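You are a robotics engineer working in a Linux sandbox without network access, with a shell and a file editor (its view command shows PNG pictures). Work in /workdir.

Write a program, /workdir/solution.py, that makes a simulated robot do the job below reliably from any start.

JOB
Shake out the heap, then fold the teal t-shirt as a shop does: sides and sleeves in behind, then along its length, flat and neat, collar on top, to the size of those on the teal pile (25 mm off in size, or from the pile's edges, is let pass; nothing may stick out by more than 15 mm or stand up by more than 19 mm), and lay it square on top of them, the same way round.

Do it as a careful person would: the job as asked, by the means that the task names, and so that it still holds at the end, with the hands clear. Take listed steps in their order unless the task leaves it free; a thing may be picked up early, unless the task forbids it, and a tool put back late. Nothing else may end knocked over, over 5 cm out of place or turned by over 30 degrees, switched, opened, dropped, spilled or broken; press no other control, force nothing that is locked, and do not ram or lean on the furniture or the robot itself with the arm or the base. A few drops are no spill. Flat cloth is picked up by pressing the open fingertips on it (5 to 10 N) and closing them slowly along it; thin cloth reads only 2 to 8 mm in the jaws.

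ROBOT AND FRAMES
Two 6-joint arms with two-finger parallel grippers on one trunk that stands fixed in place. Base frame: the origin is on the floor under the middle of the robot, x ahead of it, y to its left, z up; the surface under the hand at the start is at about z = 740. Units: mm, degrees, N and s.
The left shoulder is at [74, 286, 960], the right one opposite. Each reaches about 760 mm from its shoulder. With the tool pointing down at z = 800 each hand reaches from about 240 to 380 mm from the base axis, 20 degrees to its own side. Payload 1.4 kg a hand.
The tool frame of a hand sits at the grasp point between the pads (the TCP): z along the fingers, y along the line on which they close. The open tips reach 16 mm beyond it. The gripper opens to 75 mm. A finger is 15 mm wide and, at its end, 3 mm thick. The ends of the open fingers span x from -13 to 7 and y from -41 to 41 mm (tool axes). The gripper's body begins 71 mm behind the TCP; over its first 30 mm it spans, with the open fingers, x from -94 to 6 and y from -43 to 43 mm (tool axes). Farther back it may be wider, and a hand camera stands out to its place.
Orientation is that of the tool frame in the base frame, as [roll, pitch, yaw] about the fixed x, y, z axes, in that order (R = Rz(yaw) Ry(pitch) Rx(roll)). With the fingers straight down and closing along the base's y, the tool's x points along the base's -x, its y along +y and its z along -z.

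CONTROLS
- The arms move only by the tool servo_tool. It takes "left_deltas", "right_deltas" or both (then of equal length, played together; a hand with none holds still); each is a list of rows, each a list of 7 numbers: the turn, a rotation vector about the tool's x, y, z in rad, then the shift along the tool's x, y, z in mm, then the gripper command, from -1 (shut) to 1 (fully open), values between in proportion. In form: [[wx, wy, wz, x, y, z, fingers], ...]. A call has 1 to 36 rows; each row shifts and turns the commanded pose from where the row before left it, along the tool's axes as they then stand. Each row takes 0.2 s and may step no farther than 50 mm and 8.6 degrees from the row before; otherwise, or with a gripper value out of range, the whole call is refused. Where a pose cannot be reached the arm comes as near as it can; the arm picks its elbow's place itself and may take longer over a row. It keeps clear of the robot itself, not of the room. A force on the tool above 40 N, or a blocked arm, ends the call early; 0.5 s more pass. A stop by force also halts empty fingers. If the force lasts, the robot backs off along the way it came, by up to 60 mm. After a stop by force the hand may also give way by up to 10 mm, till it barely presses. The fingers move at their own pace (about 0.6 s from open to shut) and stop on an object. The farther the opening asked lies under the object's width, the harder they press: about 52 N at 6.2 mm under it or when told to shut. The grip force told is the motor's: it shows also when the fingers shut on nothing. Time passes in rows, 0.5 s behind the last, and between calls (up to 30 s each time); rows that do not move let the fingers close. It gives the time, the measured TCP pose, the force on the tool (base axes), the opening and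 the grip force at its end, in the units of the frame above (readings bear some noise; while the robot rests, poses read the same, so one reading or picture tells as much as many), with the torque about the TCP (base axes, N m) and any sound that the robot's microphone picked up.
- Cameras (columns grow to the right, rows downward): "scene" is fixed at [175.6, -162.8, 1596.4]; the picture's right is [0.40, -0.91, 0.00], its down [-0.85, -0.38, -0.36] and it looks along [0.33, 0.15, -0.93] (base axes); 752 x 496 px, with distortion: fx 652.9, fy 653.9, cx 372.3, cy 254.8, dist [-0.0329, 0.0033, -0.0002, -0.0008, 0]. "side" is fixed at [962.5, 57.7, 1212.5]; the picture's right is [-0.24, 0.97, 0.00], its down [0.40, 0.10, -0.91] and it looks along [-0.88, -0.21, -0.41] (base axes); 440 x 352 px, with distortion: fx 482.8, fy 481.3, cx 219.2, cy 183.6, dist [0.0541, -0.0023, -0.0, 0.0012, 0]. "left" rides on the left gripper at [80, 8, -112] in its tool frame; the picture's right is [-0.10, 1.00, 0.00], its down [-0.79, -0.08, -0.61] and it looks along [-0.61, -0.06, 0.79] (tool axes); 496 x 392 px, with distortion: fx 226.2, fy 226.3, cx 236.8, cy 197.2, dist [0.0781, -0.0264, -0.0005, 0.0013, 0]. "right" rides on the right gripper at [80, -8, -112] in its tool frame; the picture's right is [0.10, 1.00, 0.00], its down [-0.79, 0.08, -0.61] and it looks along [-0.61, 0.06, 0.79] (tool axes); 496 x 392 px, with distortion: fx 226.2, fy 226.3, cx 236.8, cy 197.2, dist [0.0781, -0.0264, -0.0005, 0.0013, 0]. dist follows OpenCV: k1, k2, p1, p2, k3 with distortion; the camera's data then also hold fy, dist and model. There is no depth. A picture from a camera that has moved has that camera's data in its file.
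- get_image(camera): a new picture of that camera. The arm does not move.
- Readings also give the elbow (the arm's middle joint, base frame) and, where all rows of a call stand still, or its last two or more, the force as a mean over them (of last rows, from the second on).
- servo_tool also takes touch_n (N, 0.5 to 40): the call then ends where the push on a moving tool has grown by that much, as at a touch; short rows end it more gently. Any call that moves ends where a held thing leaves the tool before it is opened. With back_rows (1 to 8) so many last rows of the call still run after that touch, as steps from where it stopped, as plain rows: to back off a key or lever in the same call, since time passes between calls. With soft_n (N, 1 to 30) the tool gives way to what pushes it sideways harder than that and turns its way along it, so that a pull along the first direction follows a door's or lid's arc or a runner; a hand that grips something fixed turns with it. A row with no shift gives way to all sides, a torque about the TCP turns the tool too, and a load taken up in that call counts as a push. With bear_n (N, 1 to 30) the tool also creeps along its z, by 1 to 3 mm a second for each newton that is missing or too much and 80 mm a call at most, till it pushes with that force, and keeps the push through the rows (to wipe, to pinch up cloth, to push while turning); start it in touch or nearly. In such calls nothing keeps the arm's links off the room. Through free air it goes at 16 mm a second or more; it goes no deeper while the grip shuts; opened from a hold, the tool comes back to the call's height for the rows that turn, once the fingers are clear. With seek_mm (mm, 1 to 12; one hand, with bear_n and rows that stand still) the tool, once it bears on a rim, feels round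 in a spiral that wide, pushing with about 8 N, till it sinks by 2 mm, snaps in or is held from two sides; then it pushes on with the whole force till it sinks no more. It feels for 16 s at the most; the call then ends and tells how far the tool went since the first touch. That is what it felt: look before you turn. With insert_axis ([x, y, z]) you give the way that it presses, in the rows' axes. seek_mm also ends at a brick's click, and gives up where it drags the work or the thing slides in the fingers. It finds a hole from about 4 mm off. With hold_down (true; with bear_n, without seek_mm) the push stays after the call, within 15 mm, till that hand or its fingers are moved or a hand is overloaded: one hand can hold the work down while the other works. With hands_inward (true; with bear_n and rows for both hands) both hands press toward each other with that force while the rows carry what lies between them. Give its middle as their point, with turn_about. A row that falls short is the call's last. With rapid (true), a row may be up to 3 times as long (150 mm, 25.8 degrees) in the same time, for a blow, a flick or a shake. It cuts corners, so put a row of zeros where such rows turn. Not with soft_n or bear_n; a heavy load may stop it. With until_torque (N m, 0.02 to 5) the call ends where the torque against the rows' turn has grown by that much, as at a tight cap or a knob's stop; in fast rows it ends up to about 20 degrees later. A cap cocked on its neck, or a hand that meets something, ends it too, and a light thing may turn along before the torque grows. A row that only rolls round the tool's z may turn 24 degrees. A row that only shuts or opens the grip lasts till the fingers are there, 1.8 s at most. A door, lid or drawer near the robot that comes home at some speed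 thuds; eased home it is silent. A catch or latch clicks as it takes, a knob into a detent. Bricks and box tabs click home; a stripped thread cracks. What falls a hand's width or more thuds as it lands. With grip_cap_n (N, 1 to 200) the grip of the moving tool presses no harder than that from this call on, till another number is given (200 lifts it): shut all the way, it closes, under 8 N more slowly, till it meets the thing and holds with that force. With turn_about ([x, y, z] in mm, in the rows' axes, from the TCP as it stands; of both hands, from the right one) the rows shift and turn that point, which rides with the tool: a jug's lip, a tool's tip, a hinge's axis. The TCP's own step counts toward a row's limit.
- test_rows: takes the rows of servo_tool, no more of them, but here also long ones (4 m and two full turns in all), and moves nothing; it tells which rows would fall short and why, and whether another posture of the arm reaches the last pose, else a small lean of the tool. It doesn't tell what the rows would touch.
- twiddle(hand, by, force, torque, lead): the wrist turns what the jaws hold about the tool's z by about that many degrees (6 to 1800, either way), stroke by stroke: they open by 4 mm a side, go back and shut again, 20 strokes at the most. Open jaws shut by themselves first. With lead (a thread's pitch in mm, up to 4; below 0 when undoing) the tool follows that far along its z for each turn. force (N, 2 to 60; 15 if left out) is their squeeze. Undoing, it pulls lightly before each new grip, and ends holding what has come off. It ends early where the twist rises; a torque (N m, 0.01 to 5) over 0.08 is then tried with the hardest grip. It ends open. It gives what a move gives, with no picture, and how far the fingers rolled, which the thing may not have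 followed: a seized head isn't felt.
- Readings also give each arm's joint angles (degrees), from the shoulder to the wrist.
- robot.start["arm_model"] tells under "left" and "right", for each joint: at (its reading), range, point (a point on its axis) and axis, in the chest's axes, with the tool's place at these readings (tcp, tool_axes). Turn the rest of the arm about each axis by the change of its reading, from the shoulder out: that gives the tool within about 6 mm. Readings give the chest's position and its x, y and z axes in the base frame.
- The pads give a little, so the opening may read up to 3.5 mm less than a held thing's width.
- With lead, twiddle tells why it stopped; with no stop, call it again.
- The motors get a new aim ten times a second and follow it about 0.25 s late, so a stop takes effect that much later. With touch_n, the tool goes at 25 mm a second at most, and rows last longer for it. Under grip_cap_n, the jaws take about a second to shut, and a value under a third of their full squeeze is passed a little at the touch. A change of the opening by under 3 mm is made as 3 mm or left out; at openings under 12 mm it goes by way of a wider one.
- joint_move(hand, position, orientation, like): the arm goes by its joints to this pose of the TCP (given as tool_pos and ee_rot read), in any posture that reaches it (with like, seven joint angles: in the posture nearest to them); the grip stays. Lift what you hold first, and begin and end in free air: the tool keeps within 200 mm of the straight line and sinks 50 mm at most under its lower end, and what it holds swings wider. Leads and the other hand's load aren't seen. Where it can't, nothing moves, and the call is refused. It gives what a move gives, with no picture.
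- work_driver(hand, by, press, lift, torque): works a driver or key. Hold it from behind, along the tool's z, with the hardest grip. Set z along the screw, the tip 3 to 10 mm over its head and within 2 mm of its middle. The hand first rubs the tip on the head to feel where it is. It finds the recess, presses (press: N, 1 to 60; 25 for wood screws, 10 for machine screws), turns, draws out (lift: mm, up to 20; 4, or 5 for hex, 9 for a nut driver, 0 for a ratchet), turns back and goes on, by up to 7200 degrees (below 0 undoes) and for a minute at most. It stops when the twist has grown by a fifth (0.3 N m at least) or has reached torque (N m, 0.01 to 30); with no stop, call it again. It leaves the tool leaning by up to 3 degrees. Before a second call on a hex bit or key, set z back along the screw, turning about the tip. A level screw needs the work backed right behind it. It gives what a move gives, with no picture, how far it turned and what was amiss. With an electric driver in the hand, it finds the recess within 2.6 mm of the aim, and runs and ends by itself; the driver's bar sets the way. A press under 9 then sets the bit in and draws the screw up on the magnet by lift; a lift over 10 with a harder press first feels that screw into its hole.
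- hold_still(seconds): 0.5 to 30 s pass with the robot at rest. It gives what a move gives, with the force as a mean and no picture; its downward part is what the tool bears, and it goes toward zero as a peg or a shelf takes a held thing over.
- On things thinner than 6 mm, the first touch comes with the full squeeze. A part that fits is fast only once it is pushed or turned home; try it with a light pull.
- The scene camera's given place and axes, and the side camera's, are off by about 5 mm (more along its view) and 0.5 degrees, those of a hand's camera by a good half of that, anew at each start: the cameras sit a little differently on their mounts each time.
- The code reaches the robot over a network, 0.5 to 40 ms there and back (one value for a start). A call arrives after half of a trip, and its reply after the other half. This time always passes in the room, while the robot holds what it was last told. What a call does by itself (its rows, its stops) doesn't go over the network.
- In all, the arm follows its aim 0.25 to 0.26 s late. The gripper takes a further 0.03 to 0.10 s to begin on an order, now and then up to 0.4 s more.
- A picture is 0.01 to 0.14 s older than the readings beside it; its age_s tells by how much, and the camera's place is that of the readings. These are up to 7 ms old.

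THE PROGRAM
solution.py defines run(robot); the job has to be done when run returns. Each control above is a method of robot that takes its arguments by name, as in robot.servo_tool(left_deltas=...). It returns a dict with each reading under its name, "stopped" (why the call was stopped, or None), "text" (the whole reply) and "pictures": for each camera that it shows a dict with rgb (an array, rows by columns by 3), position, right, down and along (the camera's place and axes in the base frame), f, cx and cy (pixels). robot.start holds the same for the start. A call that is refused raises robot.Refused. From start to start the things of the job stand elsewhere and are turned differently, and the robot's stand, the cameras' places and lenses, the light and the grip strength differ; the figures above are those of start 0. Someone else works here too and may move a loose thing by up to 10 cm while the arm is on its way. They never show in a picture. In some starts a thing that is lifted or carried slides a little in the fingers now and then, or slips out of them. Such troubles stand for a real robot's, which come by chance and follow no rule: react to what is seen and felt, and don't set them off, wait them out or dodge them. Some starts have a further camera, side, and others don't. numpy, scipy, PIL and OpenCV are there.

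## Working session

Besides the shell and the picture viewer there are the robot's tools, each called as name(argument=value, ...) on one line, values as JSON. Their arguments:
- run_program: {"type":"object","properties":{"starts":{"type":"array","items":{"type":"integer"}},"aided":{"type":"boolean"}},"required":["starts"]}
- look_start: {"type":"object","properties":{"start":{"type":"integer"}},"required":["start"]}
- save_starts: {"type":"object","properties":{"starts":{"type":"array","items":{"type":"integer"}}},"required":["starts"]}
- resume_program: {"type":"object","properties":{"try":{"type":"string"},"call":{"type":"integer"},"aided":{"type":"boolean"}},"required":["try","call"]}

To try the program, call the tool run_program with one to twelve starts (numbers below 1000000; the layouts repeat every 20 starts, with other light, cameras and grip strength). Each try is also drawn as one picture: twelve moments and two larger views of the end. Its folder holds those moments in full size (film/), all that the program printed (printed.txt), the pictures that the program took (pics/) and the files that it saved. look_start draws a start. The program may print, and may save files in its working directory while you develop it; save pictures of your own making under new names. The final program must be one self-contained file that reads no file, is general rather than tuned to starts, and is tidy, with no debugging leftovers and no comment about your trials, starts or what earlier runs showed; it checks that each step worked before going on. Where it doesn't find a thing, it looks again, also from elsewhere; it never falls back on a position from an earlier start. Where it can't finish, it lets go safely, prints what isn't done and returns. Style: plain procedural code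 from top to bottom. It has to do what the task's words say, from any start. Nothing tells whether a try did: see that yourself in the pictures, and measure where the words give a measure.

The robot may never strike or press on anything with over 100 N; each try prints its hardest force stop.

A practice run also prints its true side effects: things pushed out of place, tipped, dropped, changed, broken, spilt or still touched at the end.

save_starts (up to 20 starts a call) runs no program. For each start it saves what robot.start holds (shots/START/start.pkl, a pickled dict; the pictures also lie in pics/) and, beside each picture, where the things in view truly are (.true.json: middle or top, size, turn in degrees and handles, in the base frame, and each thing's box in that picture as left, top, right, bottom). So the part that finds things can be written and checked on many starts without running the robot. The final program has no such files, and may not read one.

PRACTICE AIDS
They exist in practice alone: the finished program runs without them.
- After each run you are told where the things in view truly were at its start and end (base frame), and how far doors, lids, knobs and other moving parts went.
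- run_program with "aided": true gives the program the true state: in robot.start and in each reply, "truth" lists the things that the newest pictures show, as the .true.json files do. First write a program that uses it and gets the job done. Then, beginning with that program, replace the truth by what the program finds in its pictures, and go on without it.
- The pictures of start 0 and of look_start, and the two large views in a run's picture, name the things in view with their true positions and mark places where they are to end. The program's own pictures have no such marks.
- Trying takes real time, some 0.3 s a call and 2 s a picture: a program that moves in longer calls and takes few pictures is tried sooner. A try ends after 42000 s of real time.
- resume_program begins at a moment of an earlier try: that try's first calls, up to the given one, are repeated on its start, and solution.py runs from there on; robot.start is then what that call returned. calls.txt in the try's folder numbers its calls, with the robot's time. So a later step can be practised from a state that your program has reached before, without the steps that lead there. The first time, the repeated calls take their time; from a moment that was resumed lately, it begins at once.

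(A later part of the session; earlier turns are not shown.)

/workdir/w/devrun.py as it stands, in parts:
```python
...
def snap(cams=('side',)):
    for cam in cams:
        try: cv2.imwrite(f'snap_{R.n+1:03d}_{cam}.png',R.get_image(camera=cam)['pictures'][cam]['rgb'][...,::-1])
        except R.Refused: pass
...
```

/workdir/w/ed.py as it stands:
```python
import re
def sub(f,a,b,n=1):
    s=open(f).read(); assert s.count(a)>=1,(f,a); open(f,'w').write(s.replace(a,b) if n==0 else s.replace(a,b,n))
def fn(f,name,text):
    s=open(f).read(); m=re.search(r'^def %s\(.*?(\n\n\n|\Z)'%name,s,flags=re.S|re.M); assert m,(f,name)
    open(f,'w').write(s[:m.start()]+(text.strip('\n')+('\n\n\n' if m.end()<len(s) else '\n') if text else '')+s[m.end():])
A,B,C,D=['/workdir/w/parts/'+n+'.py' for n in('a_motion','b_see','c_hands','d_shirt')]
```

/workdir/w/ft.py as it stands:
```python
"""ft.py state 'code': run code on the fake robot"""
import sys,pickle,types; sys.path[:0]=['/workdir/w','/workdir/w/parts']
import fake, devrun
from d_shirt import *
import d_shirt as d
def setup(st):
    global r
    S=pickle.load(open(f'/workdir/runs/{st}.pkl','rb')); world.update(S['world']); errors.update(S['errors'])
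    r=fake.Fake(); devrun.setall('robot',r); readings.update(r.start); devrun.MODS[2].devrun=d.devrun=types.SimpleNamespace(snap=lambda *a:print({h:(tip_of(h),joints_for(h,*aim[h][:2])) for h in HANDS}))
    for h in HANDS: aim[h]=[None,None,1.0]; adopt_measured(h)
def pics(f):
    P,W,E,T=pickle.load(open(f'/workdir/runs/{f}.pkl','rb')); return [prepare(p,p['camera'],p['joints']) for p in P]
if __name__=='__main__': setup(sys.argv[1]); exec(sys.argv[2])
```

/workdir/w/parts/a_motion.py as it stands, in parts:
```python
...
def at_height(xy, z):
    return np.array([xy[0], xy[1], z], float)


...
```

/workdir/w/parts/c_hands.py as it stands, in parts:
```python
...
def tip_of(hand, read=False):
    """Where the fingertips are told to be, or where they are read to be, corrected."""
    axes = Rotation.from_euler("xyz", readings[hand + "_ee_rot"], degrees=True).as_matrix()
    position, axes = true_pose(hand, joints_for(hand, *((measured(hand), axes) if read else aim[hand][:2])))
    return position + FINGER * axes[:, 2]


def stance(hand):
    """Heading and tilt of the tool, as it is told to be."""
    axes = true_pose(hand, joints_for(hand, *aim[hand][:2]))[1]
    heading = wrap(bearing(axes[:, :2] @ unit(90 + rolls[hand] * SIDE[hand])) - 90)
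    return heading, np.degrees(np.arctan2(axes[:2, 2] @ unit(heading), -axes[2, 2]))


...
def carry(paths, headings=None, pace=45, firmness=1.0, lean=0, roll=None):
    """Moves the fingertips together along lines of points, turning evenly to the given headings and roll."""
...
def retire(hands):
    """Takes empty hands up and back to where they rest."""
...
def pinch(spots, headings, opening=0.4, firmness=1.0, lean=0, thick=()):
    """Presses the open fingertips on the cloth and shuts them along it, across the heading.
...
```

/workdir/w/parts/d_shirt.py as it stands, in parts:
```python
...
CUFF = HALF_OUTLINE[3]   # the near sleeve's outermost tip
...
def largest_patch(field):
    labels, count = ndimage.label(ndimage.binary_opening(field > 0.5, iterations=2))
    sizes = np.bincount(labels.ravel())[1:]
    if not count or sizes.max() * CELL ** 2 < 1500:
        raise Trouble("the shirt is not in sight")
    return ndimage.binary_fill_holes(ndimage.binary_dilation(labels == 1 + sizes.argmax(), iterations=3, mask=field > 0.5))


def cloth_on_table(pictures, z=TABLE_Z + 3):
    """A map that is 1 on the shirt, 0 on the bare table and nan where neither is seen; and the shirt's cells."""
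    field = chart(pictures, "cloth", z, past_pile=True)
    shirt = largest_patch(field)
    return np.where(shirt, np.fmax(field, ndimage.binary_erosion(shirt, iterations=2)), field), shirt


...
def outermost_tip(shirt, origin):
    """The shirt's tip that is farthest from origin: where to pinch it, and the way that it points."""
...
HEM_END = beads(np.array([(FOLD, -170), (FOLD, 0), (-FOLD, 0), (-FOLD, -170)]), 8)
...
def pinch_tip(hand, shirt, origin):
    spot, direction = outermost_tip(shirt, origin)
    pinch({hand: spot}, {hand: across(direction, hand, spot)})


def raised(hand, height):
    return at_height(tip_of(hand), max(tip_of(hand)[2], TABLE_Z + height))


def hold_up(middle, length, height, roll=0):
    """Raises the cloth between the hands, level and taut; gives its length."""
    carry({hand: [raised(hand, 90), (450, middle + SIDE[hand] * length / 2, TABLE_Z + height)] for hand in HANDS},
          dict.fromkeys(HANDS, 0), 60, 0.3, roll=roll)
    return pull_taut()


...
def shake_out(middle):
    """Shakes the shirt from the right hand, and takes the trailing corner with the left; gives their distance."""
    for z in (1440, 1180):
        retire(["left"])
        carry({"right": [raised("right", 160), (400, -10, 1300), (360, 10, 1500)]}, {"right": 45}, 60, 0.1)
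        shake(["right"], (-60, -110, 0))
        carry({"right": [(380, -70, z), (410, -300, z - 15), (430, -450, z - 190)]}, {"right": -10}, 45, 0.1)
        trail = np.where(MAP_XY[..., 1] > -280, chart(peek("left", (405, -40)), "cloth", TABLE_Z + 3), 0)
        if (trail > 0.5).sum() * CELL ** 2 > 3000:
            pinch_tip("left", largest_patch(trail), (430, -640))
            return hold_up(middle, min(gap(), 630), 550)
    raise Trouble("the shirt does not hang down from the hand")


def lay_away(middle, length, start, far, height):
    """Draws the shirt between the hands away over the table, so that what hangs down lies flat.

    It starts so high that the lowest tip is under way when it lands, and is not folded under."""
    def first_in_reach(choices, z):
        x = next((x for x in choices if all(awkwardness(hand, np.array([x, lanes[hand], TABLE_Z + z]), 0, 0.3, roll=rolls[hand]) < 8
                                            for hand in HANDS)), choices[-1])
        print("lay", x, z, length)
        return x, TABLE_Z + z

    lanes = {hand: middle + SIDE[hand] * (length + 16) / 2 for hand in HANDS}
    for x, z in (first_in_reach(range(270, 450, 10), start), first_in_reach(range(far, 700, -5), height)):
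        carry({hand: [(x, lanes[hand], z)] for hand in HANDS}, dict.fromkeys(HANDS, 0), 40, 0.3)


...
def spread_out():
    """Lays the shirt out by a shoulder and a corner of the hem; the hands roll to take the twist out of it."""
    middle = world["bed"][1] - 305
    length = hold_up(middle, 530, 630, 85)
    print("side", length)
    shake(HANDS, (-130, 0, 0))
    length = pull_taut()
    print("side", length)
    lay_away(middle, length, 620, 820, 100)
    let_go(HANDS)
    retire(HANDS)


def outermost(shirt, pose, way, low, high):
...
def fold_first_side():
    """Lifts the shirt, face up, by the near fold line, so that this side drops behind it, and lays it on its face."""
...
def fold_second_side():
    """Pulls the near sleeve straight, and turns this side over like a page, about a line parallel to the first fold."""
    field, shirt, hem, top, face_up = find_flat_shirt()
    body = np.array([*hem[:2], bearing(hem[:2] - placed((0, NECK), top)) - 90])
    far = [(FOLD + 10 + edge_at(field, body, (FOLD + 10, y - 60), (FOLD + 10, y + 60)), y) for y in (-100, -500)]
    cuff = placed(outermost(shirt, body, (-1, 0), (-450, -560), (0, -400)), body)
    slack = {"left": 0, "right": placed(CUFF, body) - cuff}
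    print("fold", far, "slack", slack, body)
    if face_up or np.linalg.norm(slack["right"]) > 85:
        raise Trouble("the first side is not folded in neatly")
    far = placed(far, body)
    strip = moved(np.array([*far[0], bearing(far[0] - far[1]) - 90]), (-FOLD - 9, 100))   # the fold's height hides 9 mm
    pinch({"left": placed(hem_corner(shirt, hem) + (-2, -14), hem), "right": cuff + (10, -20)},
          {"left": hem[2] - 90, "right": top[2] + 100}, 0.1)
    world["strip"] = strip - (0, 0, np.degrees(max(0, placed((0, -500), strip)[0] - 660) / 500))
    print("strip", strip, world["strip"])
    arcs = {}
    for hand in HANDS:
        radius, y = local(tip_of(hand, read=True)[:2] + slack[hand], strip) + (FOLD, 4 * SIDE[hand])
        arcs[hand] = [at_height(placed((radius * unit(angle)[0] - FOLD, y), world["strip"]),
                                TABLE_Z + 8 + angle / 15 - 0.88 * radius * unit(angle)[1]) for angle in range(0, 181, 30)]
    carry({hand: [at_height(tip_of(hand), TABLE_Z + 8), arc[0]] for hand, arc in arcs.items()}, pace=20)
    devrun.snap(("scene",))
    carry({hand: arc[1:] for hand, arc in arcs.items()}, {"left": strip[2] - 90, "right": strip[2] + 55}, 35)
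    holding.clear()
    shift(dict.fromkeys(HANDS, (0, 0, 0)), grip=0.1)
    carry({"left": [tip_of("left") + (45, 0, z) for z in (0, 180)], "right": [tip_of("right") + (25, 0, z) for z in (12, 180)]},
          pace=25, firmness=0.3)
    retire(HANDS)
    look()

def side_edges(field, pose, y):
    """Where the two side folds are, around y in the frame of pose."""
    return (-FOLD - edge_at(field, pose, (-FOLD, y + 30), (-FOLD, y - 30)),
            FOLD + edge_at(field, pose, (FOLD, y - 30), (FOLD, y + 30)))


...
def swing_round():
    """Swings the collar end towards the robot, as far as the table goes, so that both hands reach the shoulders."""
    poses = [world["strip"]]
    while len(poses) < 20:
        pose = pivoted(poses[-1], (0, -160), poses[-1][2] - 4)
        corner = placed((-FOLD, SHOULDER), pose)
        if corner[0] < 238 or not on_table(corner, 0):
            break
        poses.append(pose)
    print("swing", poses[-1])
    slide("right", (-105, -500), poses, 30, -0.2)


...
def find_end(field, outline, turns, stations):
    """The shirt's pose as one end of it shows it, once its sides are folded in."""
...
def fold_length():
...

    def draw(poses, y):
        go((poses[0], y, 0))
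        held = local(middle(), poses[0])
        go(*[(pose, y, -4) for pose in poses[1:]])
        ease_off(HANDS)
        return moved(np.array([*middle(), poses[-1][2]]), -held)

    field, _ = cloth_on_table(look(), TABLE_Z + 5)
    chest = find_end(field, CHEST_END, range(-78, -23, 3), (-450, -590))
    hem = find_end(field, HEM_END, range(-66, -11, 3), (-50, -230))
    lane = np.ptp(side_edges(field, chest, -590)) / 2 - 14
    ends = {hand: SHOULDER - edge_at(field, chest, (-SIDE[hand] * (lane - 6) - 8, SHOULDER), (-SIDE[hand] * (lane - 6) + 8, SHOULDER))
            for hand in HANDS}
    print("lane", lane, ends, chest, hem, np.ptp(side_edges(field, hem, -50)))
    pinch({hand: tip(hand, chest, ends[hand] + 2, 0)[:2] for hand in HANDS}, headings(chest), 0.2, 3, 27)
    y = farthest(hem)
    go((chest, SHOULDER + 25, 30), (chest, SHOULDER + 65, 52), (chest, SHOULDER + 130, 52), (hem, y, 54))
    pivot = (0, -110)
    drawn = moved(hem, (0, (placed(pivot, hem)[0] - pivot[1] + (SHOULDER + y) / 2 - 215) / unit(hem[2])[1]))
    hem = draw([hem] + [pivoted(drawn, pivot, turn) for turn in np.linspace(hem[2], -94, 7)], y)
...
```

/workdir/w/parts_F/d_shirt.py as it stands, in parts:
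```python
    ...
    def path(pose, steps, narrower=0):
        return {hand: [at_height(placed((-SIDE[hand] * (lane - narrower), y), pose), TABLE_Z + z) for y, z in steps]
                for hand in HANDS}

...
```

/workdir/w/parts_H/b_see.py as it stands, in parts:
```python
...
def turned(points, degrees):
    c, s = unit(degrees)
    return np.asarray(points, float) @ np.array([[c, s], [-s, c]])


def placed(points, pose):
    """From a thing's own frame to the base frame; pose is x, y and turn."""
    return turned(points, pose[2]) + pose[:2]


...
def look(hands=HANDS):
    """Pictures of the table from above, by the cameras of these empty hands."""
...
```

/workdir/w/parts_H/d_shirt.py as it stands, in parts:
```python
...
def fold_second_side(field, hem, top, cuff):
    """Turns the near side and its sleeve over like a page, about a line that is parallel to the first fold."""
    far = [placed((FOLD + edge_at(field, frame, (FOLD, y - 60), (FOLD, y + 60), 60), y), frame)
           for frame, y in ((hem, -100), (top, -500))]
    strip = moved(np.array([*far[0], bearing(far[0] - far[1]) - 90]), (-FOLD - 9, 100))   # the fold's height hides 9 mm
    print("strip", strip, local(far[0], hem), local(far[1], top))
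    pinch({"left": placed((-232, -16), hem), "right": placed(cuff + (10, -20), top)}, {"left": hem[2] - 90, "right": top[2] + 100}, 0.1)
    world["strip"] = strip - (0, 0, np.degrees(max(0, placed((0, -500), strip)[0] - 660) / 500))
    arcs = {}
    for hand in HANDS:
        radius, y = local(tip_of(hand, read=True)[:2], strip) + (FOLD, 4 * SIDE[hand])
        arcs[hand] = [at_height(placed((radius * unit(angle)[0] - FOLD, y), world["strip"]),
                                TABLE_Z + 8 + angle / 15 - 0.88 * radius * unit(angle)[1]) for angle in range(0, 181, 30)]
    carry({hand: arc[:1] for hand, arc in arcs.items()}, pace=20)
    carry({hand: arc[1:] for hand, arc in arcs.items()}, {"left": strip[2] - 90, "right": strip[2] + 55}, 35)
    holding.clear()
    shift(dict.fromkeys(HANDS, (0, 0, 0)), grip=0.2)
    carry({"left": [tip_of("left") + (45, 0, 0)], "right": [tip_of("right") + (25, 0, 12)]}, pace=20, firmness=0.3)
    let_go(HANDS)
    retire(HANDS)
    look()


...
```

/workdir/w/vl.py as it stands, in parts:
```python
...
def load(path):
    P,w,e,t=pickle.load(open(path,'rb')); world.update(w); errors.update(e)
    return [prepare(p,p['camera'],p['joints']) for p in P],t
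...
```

View /workdir/w/o.png

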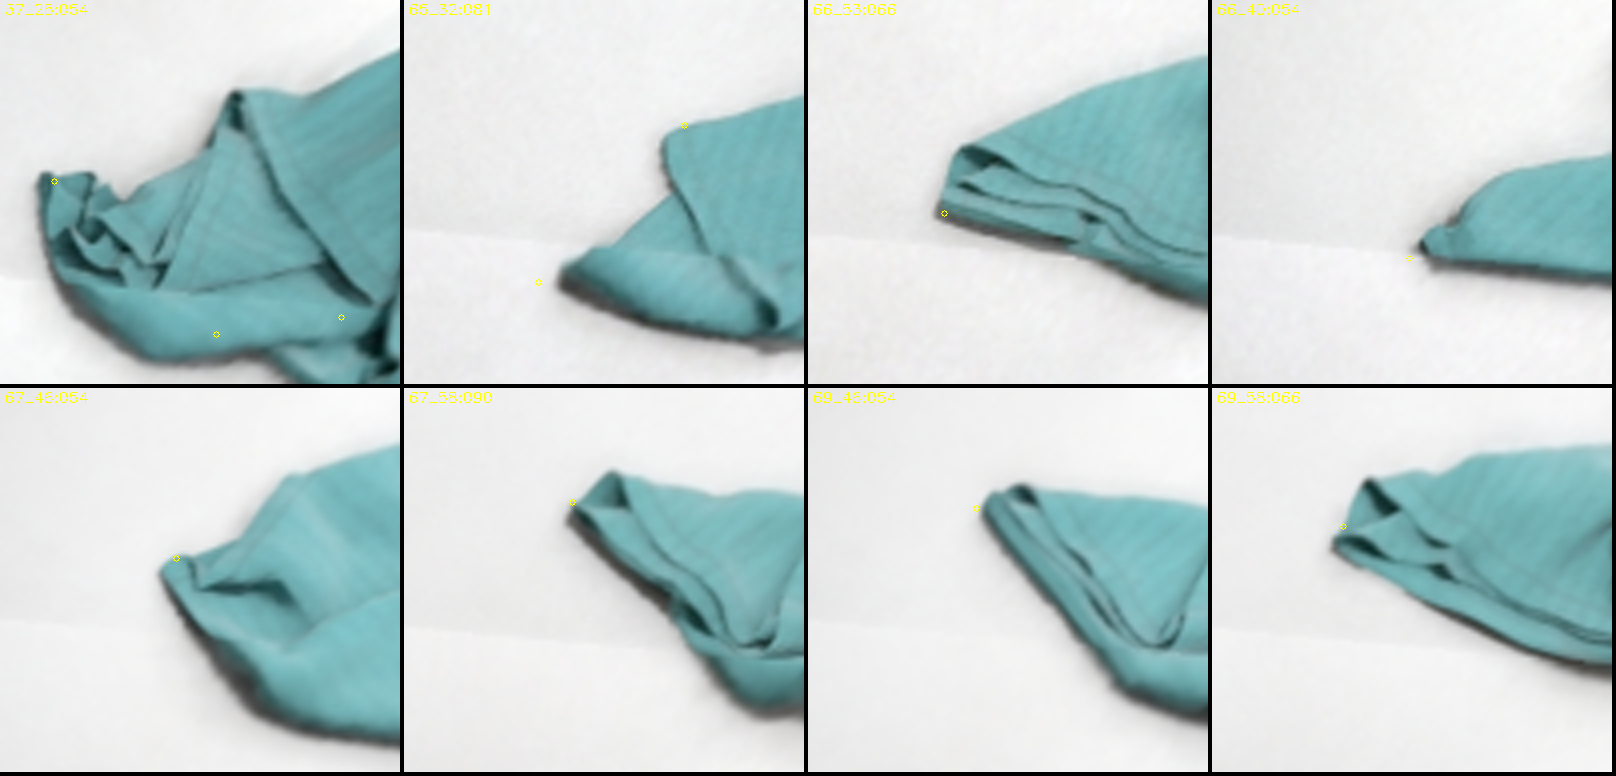

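```bash
cd /workdir; python3 - <<'E'
import sys; sys.path.insert(0,'w')
from ed import *
sub(D,'''            pinch_tip("left", largest_patch(trail), (430, -640))
''','''            gather_tip(largest_patch(trail))
''')
sub(D,'''def raised(hand, height):''','''def gather_tip(trail):
    """The left jaws shut across the whole trailing tip, so that they take as much of the front as of the back."""
    points = MAP_XY[trail]
    heading = np.clip(outermost_tip(trail, (430, -640))[1], 60, 120) - 180
    along, aside = turned(points, -heading).T
    depth = along.min() + 20
    width = aside[(np.abs(along - depth) < 8) & (np.abs(aside - aside[along.argmin()]) < 55)]
    print("gather", heading, np.ptp(width))
    pinch({"left": turned((depth, (width.min() + width.max()) / 2), heading)}, {"left": heading}, 0.65, 2, thick=["left"])


def raised(hand, height):''')
sub(D,'''    for x, z in (first_in_reach(range(270, 450, 10), start), first_in_reach(range(far, 700, -5), height)):
        carry({hand: [(x, lanes[hand], z)] for hand in HANDS}, dict.fromkeys(HANDS, 0), 40, 0.3)
''','''    ends = np.array([first_in_reach(range(270, 450, 10), start), first_in_reach(range(far, 700, -5), height)])
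    for shares, pace in (((0,), 40), ((0, 0, 0.17, 0.34, 0.51, 0.66, 0.78, 0.87, 0.93, 0.97, 1), 140)):
        way = ends[0] + np.outer(shares, ends[1] - ends[0])
        carry({hand: [(x, lanes[hand], z) for x, z in way] for hand in HANDS}, dict.fromkeys(HANDS, 0), pace, 0.3)
''')
sub(D,'''    """Draws the shirt between the hands away over the table, so that what hangs down lies flat.

    It starts so high that the lowest tip is under way when it lands, and is not folded under."""''',
'''    """Sweeps the shirt between the hands away over the table, so fast that what hangs down trails and lands flat."""''')
sub(D,'''    """Lays the shirt out by a shoulder and a corner of the hem; the hands roll to take the twist out of it."""''','''    """Shakes the shirt by a shoulder and a corner of the hem, and lays it out."""''')
sub(D,"hold_up(middle, 530, 630, 85)","hold_up(middle, 530, 630, 20)")
sub(D,"lay_away(middle, length, 620, 820, 100)","lay_away(middle, length, 595, 820, 110)")
sub(D,'''    slack = {"left": 0, "right": placed(CUFF, body) - cuff}
    print("fold", far, "slack", slack, body)
    if face_up or np.linalg.norm(slack["right"]) > 85:''','''    print("fold", far, "slack", placed(CUFF, body) - cuff, body)
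    if face_up or np.linalg.norm(placed(CUFF, body) - cuff) > 48:''')
sub(D," + slack[hand], strip)",", strip)")
sub(D,"carry({hand: [at_height(tip_of(hand), TABLE_Z + 8), arc[0]] for hand, arc in arcs.items()}, pace=20)\n    devrun.snap((\"scene\",))","carry({hand: arc[:1] for hand, arc in arcs.items()}, pace=20)")
sub(D,'Pulls the near sleeve straight, and turns this side over like a page,','Turns the near side and its sleeve over like a page,')
sub(D,'''    retire(HANDS)
    look()
''','''    retire(HANDS)
''')
sub(D,'''    world["strip"] = strip - (''','''    drawn = strip - (''')
sub(D,'''strip, world["strip"])''','''strip, drawn)''')
sub(D,'''y), world["strip"]),''','''y), drawn),''')
sub(D,'''    poses = [world["strip"]]
''','''    field, _ = cloth_on_table(look(), TABLE_Z + 5)
    poses = [find_end(field, HEM_END, range(-15, 16, 3), (-100, -500))]
    widths = [np.ptp(side_edges(field, poses[0], y)) for y in (-60, -300, -550)]
    print("widths", widths)
''')
E
cat > /tmp/t4.py <<'E'
d.devrun.keep=lambda *a:0; d.devrun.snap=lambda *a:print('   ',*[(tip_of(h),np.array(stance(h))) for h in HANDS])
pi=d.pinch
def pin(*a,**k): pi(*a,**k); print('pinch'); d.devrun.snap()
d.pinch=pin
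for f in '037_start25/look_054 065_start32/look_081 066_start53/look_066 066_start40/look_054 067_start46/look_054 067_start58/look_090 069_start58/look_066 069_start46/look_054'.split():
    W,E=pickle.load(open(f'runs/{f}.pkl','rb'))[1:3]; world.update(W); errors.update(E); holding.clear(); holding.add('right')
    d.peek=lambda *a:pics(f); shake_out(30)
lay_away(30,780,490,740,75); spread_out()
seq=[pics("069_start46/look_101"),pics("064_start25/look_119"),pics("070_start46/look_138")]
d.look=lambda *a:seq.pop(0)
fold_first_side(); E=dict(errors); errors.update(pickle.load(open(f'runs/064_start25/look_119.pkl','rb'))[2]); fold_second_side(); errors.update(E); swing_round(); print(r.t)
E
python3 w/ft.py 069_start46/st/94 "$(cat /tmp/t4.py)"; ls shots | tr '\n' ' '
```

```text
gather -111.69528788839922 59.42154644264048
pinch
    (array([407.7, -57.8, 710.9]), array([-111.7,   15. ])) (array([ 430., -450., 1250.]), array([-5., 72.]))
gather -90.280572886503 29.999640303239346
pinch
    (array([ 372.4, -142.3,  711.2]), array([-90.3,  24. ])) (array([ 430., -450., 1250.]), array([-5., 72.]))
gather -65.54356111922256 54.82884373691013
pinch
    (array([ 422.5, -123. ,  717.1]), array([-65.5,  30. ])) (array([ 430., -450., 1250.]), array([-5., 72.]))
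gather -69.89744923616182 26.514862828901244
pinch
    (array([ 390.5, -172.3,  715.9]), array([-69.9,  33. ])) (array([ 430., -450., 1250.]), array([-5., 72.]))
gather -102.80127979927857 46.097201034824025
pinch
    (array([ 419.3, -140.7,  716.4]), array([-102.8,   36. ])) (array([ 430., -450., 1250.]), array([-5., 72.]))
gather -101.57228356328586 47.537459413575505
pinch
    (array([ 465. , -147.6,  713.9]), array([-96.6,  48. ])) (array([ 430., -450., 1250.]), array([-5., 72.]))
gather -81.6701145882907 58.7042995706816
pinch
    (array([ 453.3, -116.8,  716.1]), array([-81.7,  36. ])) (array([ 430., -450., 1250.]), array([-5., 72.]))
gather -110.90351263333991 40.38377665493772
pinch
    (array([ 461.2, -149. ,  714.1]), array([-105.9,   48. ])) (array([ 430., -450., 1250.]), array([-5., 72.]))
lay 270 490 780
lay 740 75 780
0 1 10 11 12 13 14 15 16 17 18 19 2 3 4 5 6 7 8 9 Traceback (most recent call last):
  File "/workdir/w/ft.py", line 13, in <module>
    if __name__=='__main__': setup(sys.argv[1]); exec(sys.argv[2])
                                                 ~~~~^^^^^^^^^^^^^
  File "<string>", line 8, in <module>
  File "/workdir/w/parts/d_shirt.py", line 205, in lay_away
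    carry({hand: [(x, lanes[hand], z) for x, z in way] for hand in HANDS}, dict.fromkeys(HANDS, 0), pace, 0.3)
    ~~~~~^^^^^^^^^^^^^^^^^^^^^^^^^^^^^^^^^^^^^^^^^^^^^^^^^^^^^^^^^^^^^^^^^^^^^^^^^^^^^^^^^^^^^^^^^^^^^^^^^^^^^
  File "/workdir/w/parts/c_hands.py", line 92, in carry
    sweep(routes, 140)
    ~~~~~^^^^^^^^^^^^^
  File "/workdir/w/parts/a_motion.py", line 177, in sweep
    play({hand: path + path[-1:] * rest for hand, path in poses.items()}, grip)
    ~~~~^^^^^^^^^^^^^^^^^^^^^^^^^^^^^^^^^^^^^^^^^^^^^^^^^^^^^^^^^^^^^^^^^^^^^^^
  File "/workdir/w/parts/a_motion.py", line 156, in play
    raise Trouble(reply["stopped"] or "an arm fell short of its aim")
a_motion.Trouble: an arm fell short of its aim
```

```bash
cd /workdir; ls; ls w | head -100; wc -l w/parts/*.py; cat /tmp/t4.py; cat w/mk.py
```

```text
pics
runs
shots
solution.py
start0
w
__pycache__
body.pkl
cal0.png
cal1.py
cal13.png
cal19.png
cal3.png
cal4.png
cal7.png
cal9.pkl
cal_20.pkl
cal_21.pkl
cal_22.pkl
cal_24.pkl
cal_25.pkl
cal_27.pkl
cal_29.pkl
cal_32.pkl
cal_33.pkl
cal_34.pkl
cal_38.pkl
cal_39.pkl
dev.py
devlog.py
devrun.py
drv_full.py
drv_last.py
drv_probe.py
e1.py
ed.py
fake.py
ft.py
hc.py
hm.py
jo10.pkl
jo9.pkl
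kin.py
lg.py
lk.py
m_scene0.png
m_scene1.png
m_side.png
mk.py
mont.py
ms.sh
o.png
o1
o2
o2.png
o3.png
parts
parts_A
parts_B
parts_C
parts_D
parts_E
parts_F
parts_G
parts_H
parts_T
pinches.py
probe.py
rec_start40.pkl
rec_start46.pkl
sight.pkl
sl.sh
sn.py
sp.py
surv.py
surv2.py
t.png
t1.py
t2.py
t3.py
t4.py
t5.py
t6.py
t7.py
t8.py
t_bed.py
t_body.py
t_cal.py
t_fake.py
t_jo.py
t_jo2.py
t_jo3.py
t_jo4.py
t_jo5.py
t_jo6.py
t_jo7.py
t_jo8.py
t_m.py
t_ov.py
t_sl.py
u.py
v.png
v1.png
v1.py
v2.png
v2.py
  177 w/parts/a_motion.py
  299 w/parts/b_see.py
  247 w/parts/c_hands.py
  506 w/parts/d_shirt.py
 1229 total
d.devrun.keep=lambda *a:0; d.devrun.snap=lambda *a:print('   ',*[(tip_of(h),np.array(stance(h))) for h in HANDS])
pi=d.pinch
def pin(*a,**k): pi(*a,**k); print('pinch'); d.devrun.snap()
d.pinch=pin
for f in '037_start25/look_054 065_start32/look_081 066_start53/look_066 066_start40/look_054 067_start46/look_054 067_start58/look_090 069_start58/look_066 069_start46/look_054'.split():
    W,E=pickle.load(open(f'runs/{f}.pkl','rb'))[1:3]; world.update(W); errors.update(E); holding.clear(); holding.add('right')
    d.peek=lambda *a:pics(f); shake_out(30)
lay_away(30,780,490,740,75); spread_out()
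seq=[pics("069_start46/look_101"),pics("064_start25/look_119"),pics("070_start46/look_138")]
d.look=lambda *a:seq.pop(0)
fold_first_side(); E=dict(errors); errors.update(pickle.load(open(f'runs/064_start25/look_119.pkl','rb'))[2]); fold_second_side(); errors.update(E); swing_round(); print(r.t)
"""mk.py try call 'code' | - : driver that resumes (and runs the whole job when begun at a start)"""
import sys,glob,textwrap
t,n,code=sys.argv[1:4]
if code=='-': code=sys.stdin.read()
st=max((f for f in glob.glob(f'/workdir/runs/{t}/st/*.pkl') if int(f.split('/')[-1][:-4])<=int(n)),key=lambda f:int(f.split('/')[-1][:-4]))
open('/workdir/solution.py','w').write(f'''import sys; sys.path.insert(0,'/workdir/w')
import devrun; from devrun import mark, snap
from d_shirt import *
import d_shirt as d, traceback
def scan1(): devrun.scan((430,10))
def scan2(): devrun.scan(world['board'][:2]+(30,0),base=787); snap(('scene',)); devrun.judge()
ALL=[make_room, take_heap, take_one_side, spread_out, fold_first_side, fold_second_side, swing_round, fold_length, scan1, push_away, bring_board, stack, scan2, put_board_back]
def steps(*fs):
    for f in fs: f(); mark(f.__name__)
def rest(f): steps(*ALL[ALL.index(f):])
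def run(r):
    try:
        if r.start['time_s']<0.5:
            devrun.begin(r); find_bearings(); world['home']=world['board']; world['bed']=choose_bed(); print(world['bed']); mark('cal')
            return steps(*ALL)
        R=devrun.begin(r,'{st}'); R.n={n}
{textwrap.indent(code,' '*8)}
    except Exception: traceback.print_exc(file=sys.stdout)
''')
```

```bash
cd /workdir; cat w/parts/a_motion.py
```

```text
import re

import cv2
import numpy as np
from scipy import ndimage
from scipy.optimize import least_squares
from scipy.spatial.transform import Rotation

TABLE_Z = 740.0
HANDS = ("left", "right")
SIDE = {"left": 1.0, "right": -1.0}
UP = np.array([0.0, 0.0, 1.0])

# Joint ranges that are used (turntable, shoulder, elbow, wrist pitch, wrist yaw, roll).
JOINT_LOW = np.array([-100, -80, 27, -84, -80, -115.0])
JOINT_HIGH = np.array([100, 112, 160, 85, 80, 115.0])
REST = {"left": (-8, -10, 85, 75, 0, 0), "right": (0, -10, 85, 75, 0, 0)}

robot = None
aim = {}        # hand -> [position, rotation, grip], as last commanded
readings = {}   # the newest readings
rolls = dict.fromkeys(HANDS, 0.0)   # how far each hand is rolled about its fingers, camera inward
holding = set()   # the hands that hold cloth
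# How things truly stand against their readings. For a hand: the six joints' offsets (degrees) and the
# arm's shift (mm); then, for every camera, its turn (degrees) and shift (mm) on its mount.
errors = {"left": np.zeros(15), "right": np.zeros(15), "scene": np.zeros(6)}


class Trouble(Exception):
    """A step did not work; the hands let go and the job is looked at anew."""


# ---------------------------------------------------------------- arm geometry

def unit(degrees):
    return np.array([np.cos(np.radians(degrees)), np.sin(np.radians(degrees))])


def bearing(v):
    return np.degrees(np.arctan2(v[1], v[0]))


def wrap(degrees):
    return (degrees + 180) % 360 - 180


def at_height(xy, z):
    return np.array([xy[0], xy[1], z], float)


def shoulder(hand):
    return np.array([60.0, 300.0 * SIDE[hand], 960.0])


def reach(hand, spot):
    return np.linalg.norm(spot - shoulder(hand)[:2], axis=-1)


def tool_axes(heading, tilt, roll=0):
    """Fingers down, swung up by tilt towards heading; but for a roll, the jaws close level and across it."""
    h, t = np.broadcast_arrays(np.radians(heading), np.radians(tilt))
    z = np.stack([np.sin(t) * np.cos(h), np.sin(t) * np.sin(h), -np.cos(t)], -1)
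    y = np.stack([-np.sin(h), np.cos(h), np.zeros(h.shape)], -1)
    return np.stack([np.cross(y, z), y, z], -1) @ Rotation.from_euler("z", roll, degrees=True).as_matrix()


def joints_for(hand, position, axes):
    """Joint angles for one pose, or for a stack of poses."""
    x, z = axes[..., 0], axes[..., 2]
    wrist = position - 166.2 * z - 44.4 * x - shoulder(hand)
    turn = np.arctan2(wrist[..., 1], wrist[..., 0])
    out = np.stack([np.cos(turn), np.sin(turn), np.zeros(turn.shape)], -1)
    yaw = np.arcsin(np.clip((z * np.cross(UP, out)).sum(-1), -1, 1))
    pitch = (np.arctan2((z * out).sum(-1), z[..., 2]) + np.pi / 2) % (2 * np.pi) - np.pi / 2
    r = np.hypot(wrist[..., 0], wrist[..., 1]) - 20 - 74 * np.sin(pitch)
    h = wrist[..., 2] - 74 * np.cos(pitch)
    bend = np.arccos(np.clip((r * r + h * h - 264 ** 2 - 252.3 ** 2) / (2 * 264 * 252.3), -1, 1))
    lift = np.arctan2(r, h) - np.arctan2(252.3 * np.sin(bend), 264 + 252.3 * np.cos(bend))
    elbow = bend + np.radians(13.76)
    x0 = np.cos(pitch)[..., None] * out - np.sin(pitch)[..., None] * UP
    roll = np.arctan2((x * np.cross(z, x0)).sum(-1), (x * x0).sum(-1))
    return np.degrees(np.stack([turn, lift, elbow, pitch - lift - elbow, yaw, roll], -1))


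def pose_for(hand, joints):
    """The pose for one set of joint angles, or for a stack of them."""
    turn, lift, elbow, wrist_pitch, yaw, roll = np.split(np.radians(joints), 6, -1)
    out = np.cos(turn) * (1, 0, 0) + np.sin(turn) * (0, 1, 0)
    pitch = lift + elbow + wrist_pitch
    upper, fore, last, x0 = (np.sin(a) * out + np.cos(a) * UP
                             for a in (lift, lift + elbow - np.radians(13.76), pitch, pitch + np.pi / 2))
    wrist = shoulder(hand) + 20 * out + 264 * upper + 252.3 * fore + 74 * last
    z = np.cos(yaw) * last + np.sin(yaw) * np.cross(UP, out)
    x = np.cos(roll) * x0 + np.sin(roll) * np.cross(z, x0)
    return wrist + 166.2 * z + 44.4 * x, np.stack([x, np.cross(z, x), z], -1)


def arm_shift(hand, error):
    """The arms are set up so that the joints' offsets do not move a hand that points down straight ahead."""
    ahead = np.array([0, 20, 108, 52, 0, 0.0])
    return error[6:9] + pose_for(hand, ahead)[0] - pose_for(hand, ahead + error[:6])[0]


def true_pose(hand, joints, error=None):
    error = errors[hand] if error is None else error
    position, axes = pose_for(hand, joints + error[:6])
    return position + arm_shift(hand, error), axes


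def true_joints(hand, position, axes):
    """The joint readings at which the tool truly has this pose."""
    return joints_for(hand, position - arm_shift(hand, errors[hand]), axes) - errors[hand][:6]


def in_range(joints):
    return ((joints >= JOINT_LOW) & (joints <= JOINT_HIGH)).all(-1)


# ---------------------------------------------------------------- moving

def measured(hand):
    return np.array(readings[hand + "_tool_pos"], float)


def adopt_measured(hand):
    aim[hand][0] = measured(hand)
    aim[hand][1] = Rotation.from_euler("xyz", readings[hand + "_ee_rot"], degrees=True).as_matrix()


def play(poses, grip=None):
    """Runs the hands through their poses, one a row, and checks that they got there; grip is for all or for each."""
    grips = grip if isinstance(grip, dict) else dict.fromkeys(poses, grip)
    done = 0
    while done < len(next(iter(poses.values()))):
        deltas = {}
        for hand, path in poses.items():
            rows = []
            for position, axes in path[done:done + 36]:
                last_position, last_axes, last_grip = aim[hand]
                aim[hand] = [position, axes, last_grip if grips[hand] is None or hand in holding else grips[hand]]
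                rows.append([*Rotation.from_matrix(last_axes.T @ axes).as_rotvec(),
                             *(last_axes.T @ (position - last_position)), aim[hand][2]])
            deltas[hand + "_deltas"] = np.array(rows, float).tolist()
        steps = np.vstack(list(deltas.values()))
        rapid = bool(np.linalg.norm(steps[:, 3:6], axis=1).max() > 49
                     or np.linalg.norm(steps[:, :3], axis=1).max() > np.radians(8.4))
        reply = robot.servo_tool(rapid=rapid, **deltas)
        readings.update(reply)
        short = re.search(r"out of reach\D*(\d+)", reply["text"])   # such a row is the call's last
        done += int(short[1]) if short else len(rows)
        missed = max(np.linalg.norm(measured(hand) - path[done - 1][0]) for hand, path in poses.items())
        if reply["stopped"] or short or missed > 70:
            for hand in poses:
                adopt_measured(hand)
            if reply["stopped"] or missed > 40:
                raise Trouble(reply["stopped"] or "an arm fell short of its aim")
        for hand in holding:
            if readings[hand + "_grip_width"] < 0.5:
                raise Trouble(f"the {hand} hand has lost the cloth")


def sweep(routes, pace=100, grip=None, rest=0):
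    """Moves the hands together through lists of joint angles, at most pace mm a row."""
    current = {hand: joints_for(hand, *aim[hand][:2]) for hand in routes}
    poses = {hand: [] for hand in routes}
    for leg in zip(*routes.values()):
        goal = dict(zip(routes, np.array(leg, float)))
        count = 1
        for hand in routes:
            samples = [pose_for(hand, q) for q in np.linspace(current[hand], goal[hand], 7)]
            for (p0, r0), (p1, r1) in zip(samples, samples[1:]):
                turn = np.degrees(Rotation.from_matrix(r0.T @ r1).magnitude())
                count = max(count, int(np.ceil(6 * max(np.linalg.norm(p1 - p0) / pace, turn / 20))))
        for hand in routes:
            poses[hand] += [pose_for(hand, q) for q in np.linspace(current[hand], goal[hand], count + 1)[1:]]
        current = goal
    play({hand: path + path[-1:] * rest for hand, path in poses.items()}, grip)
```

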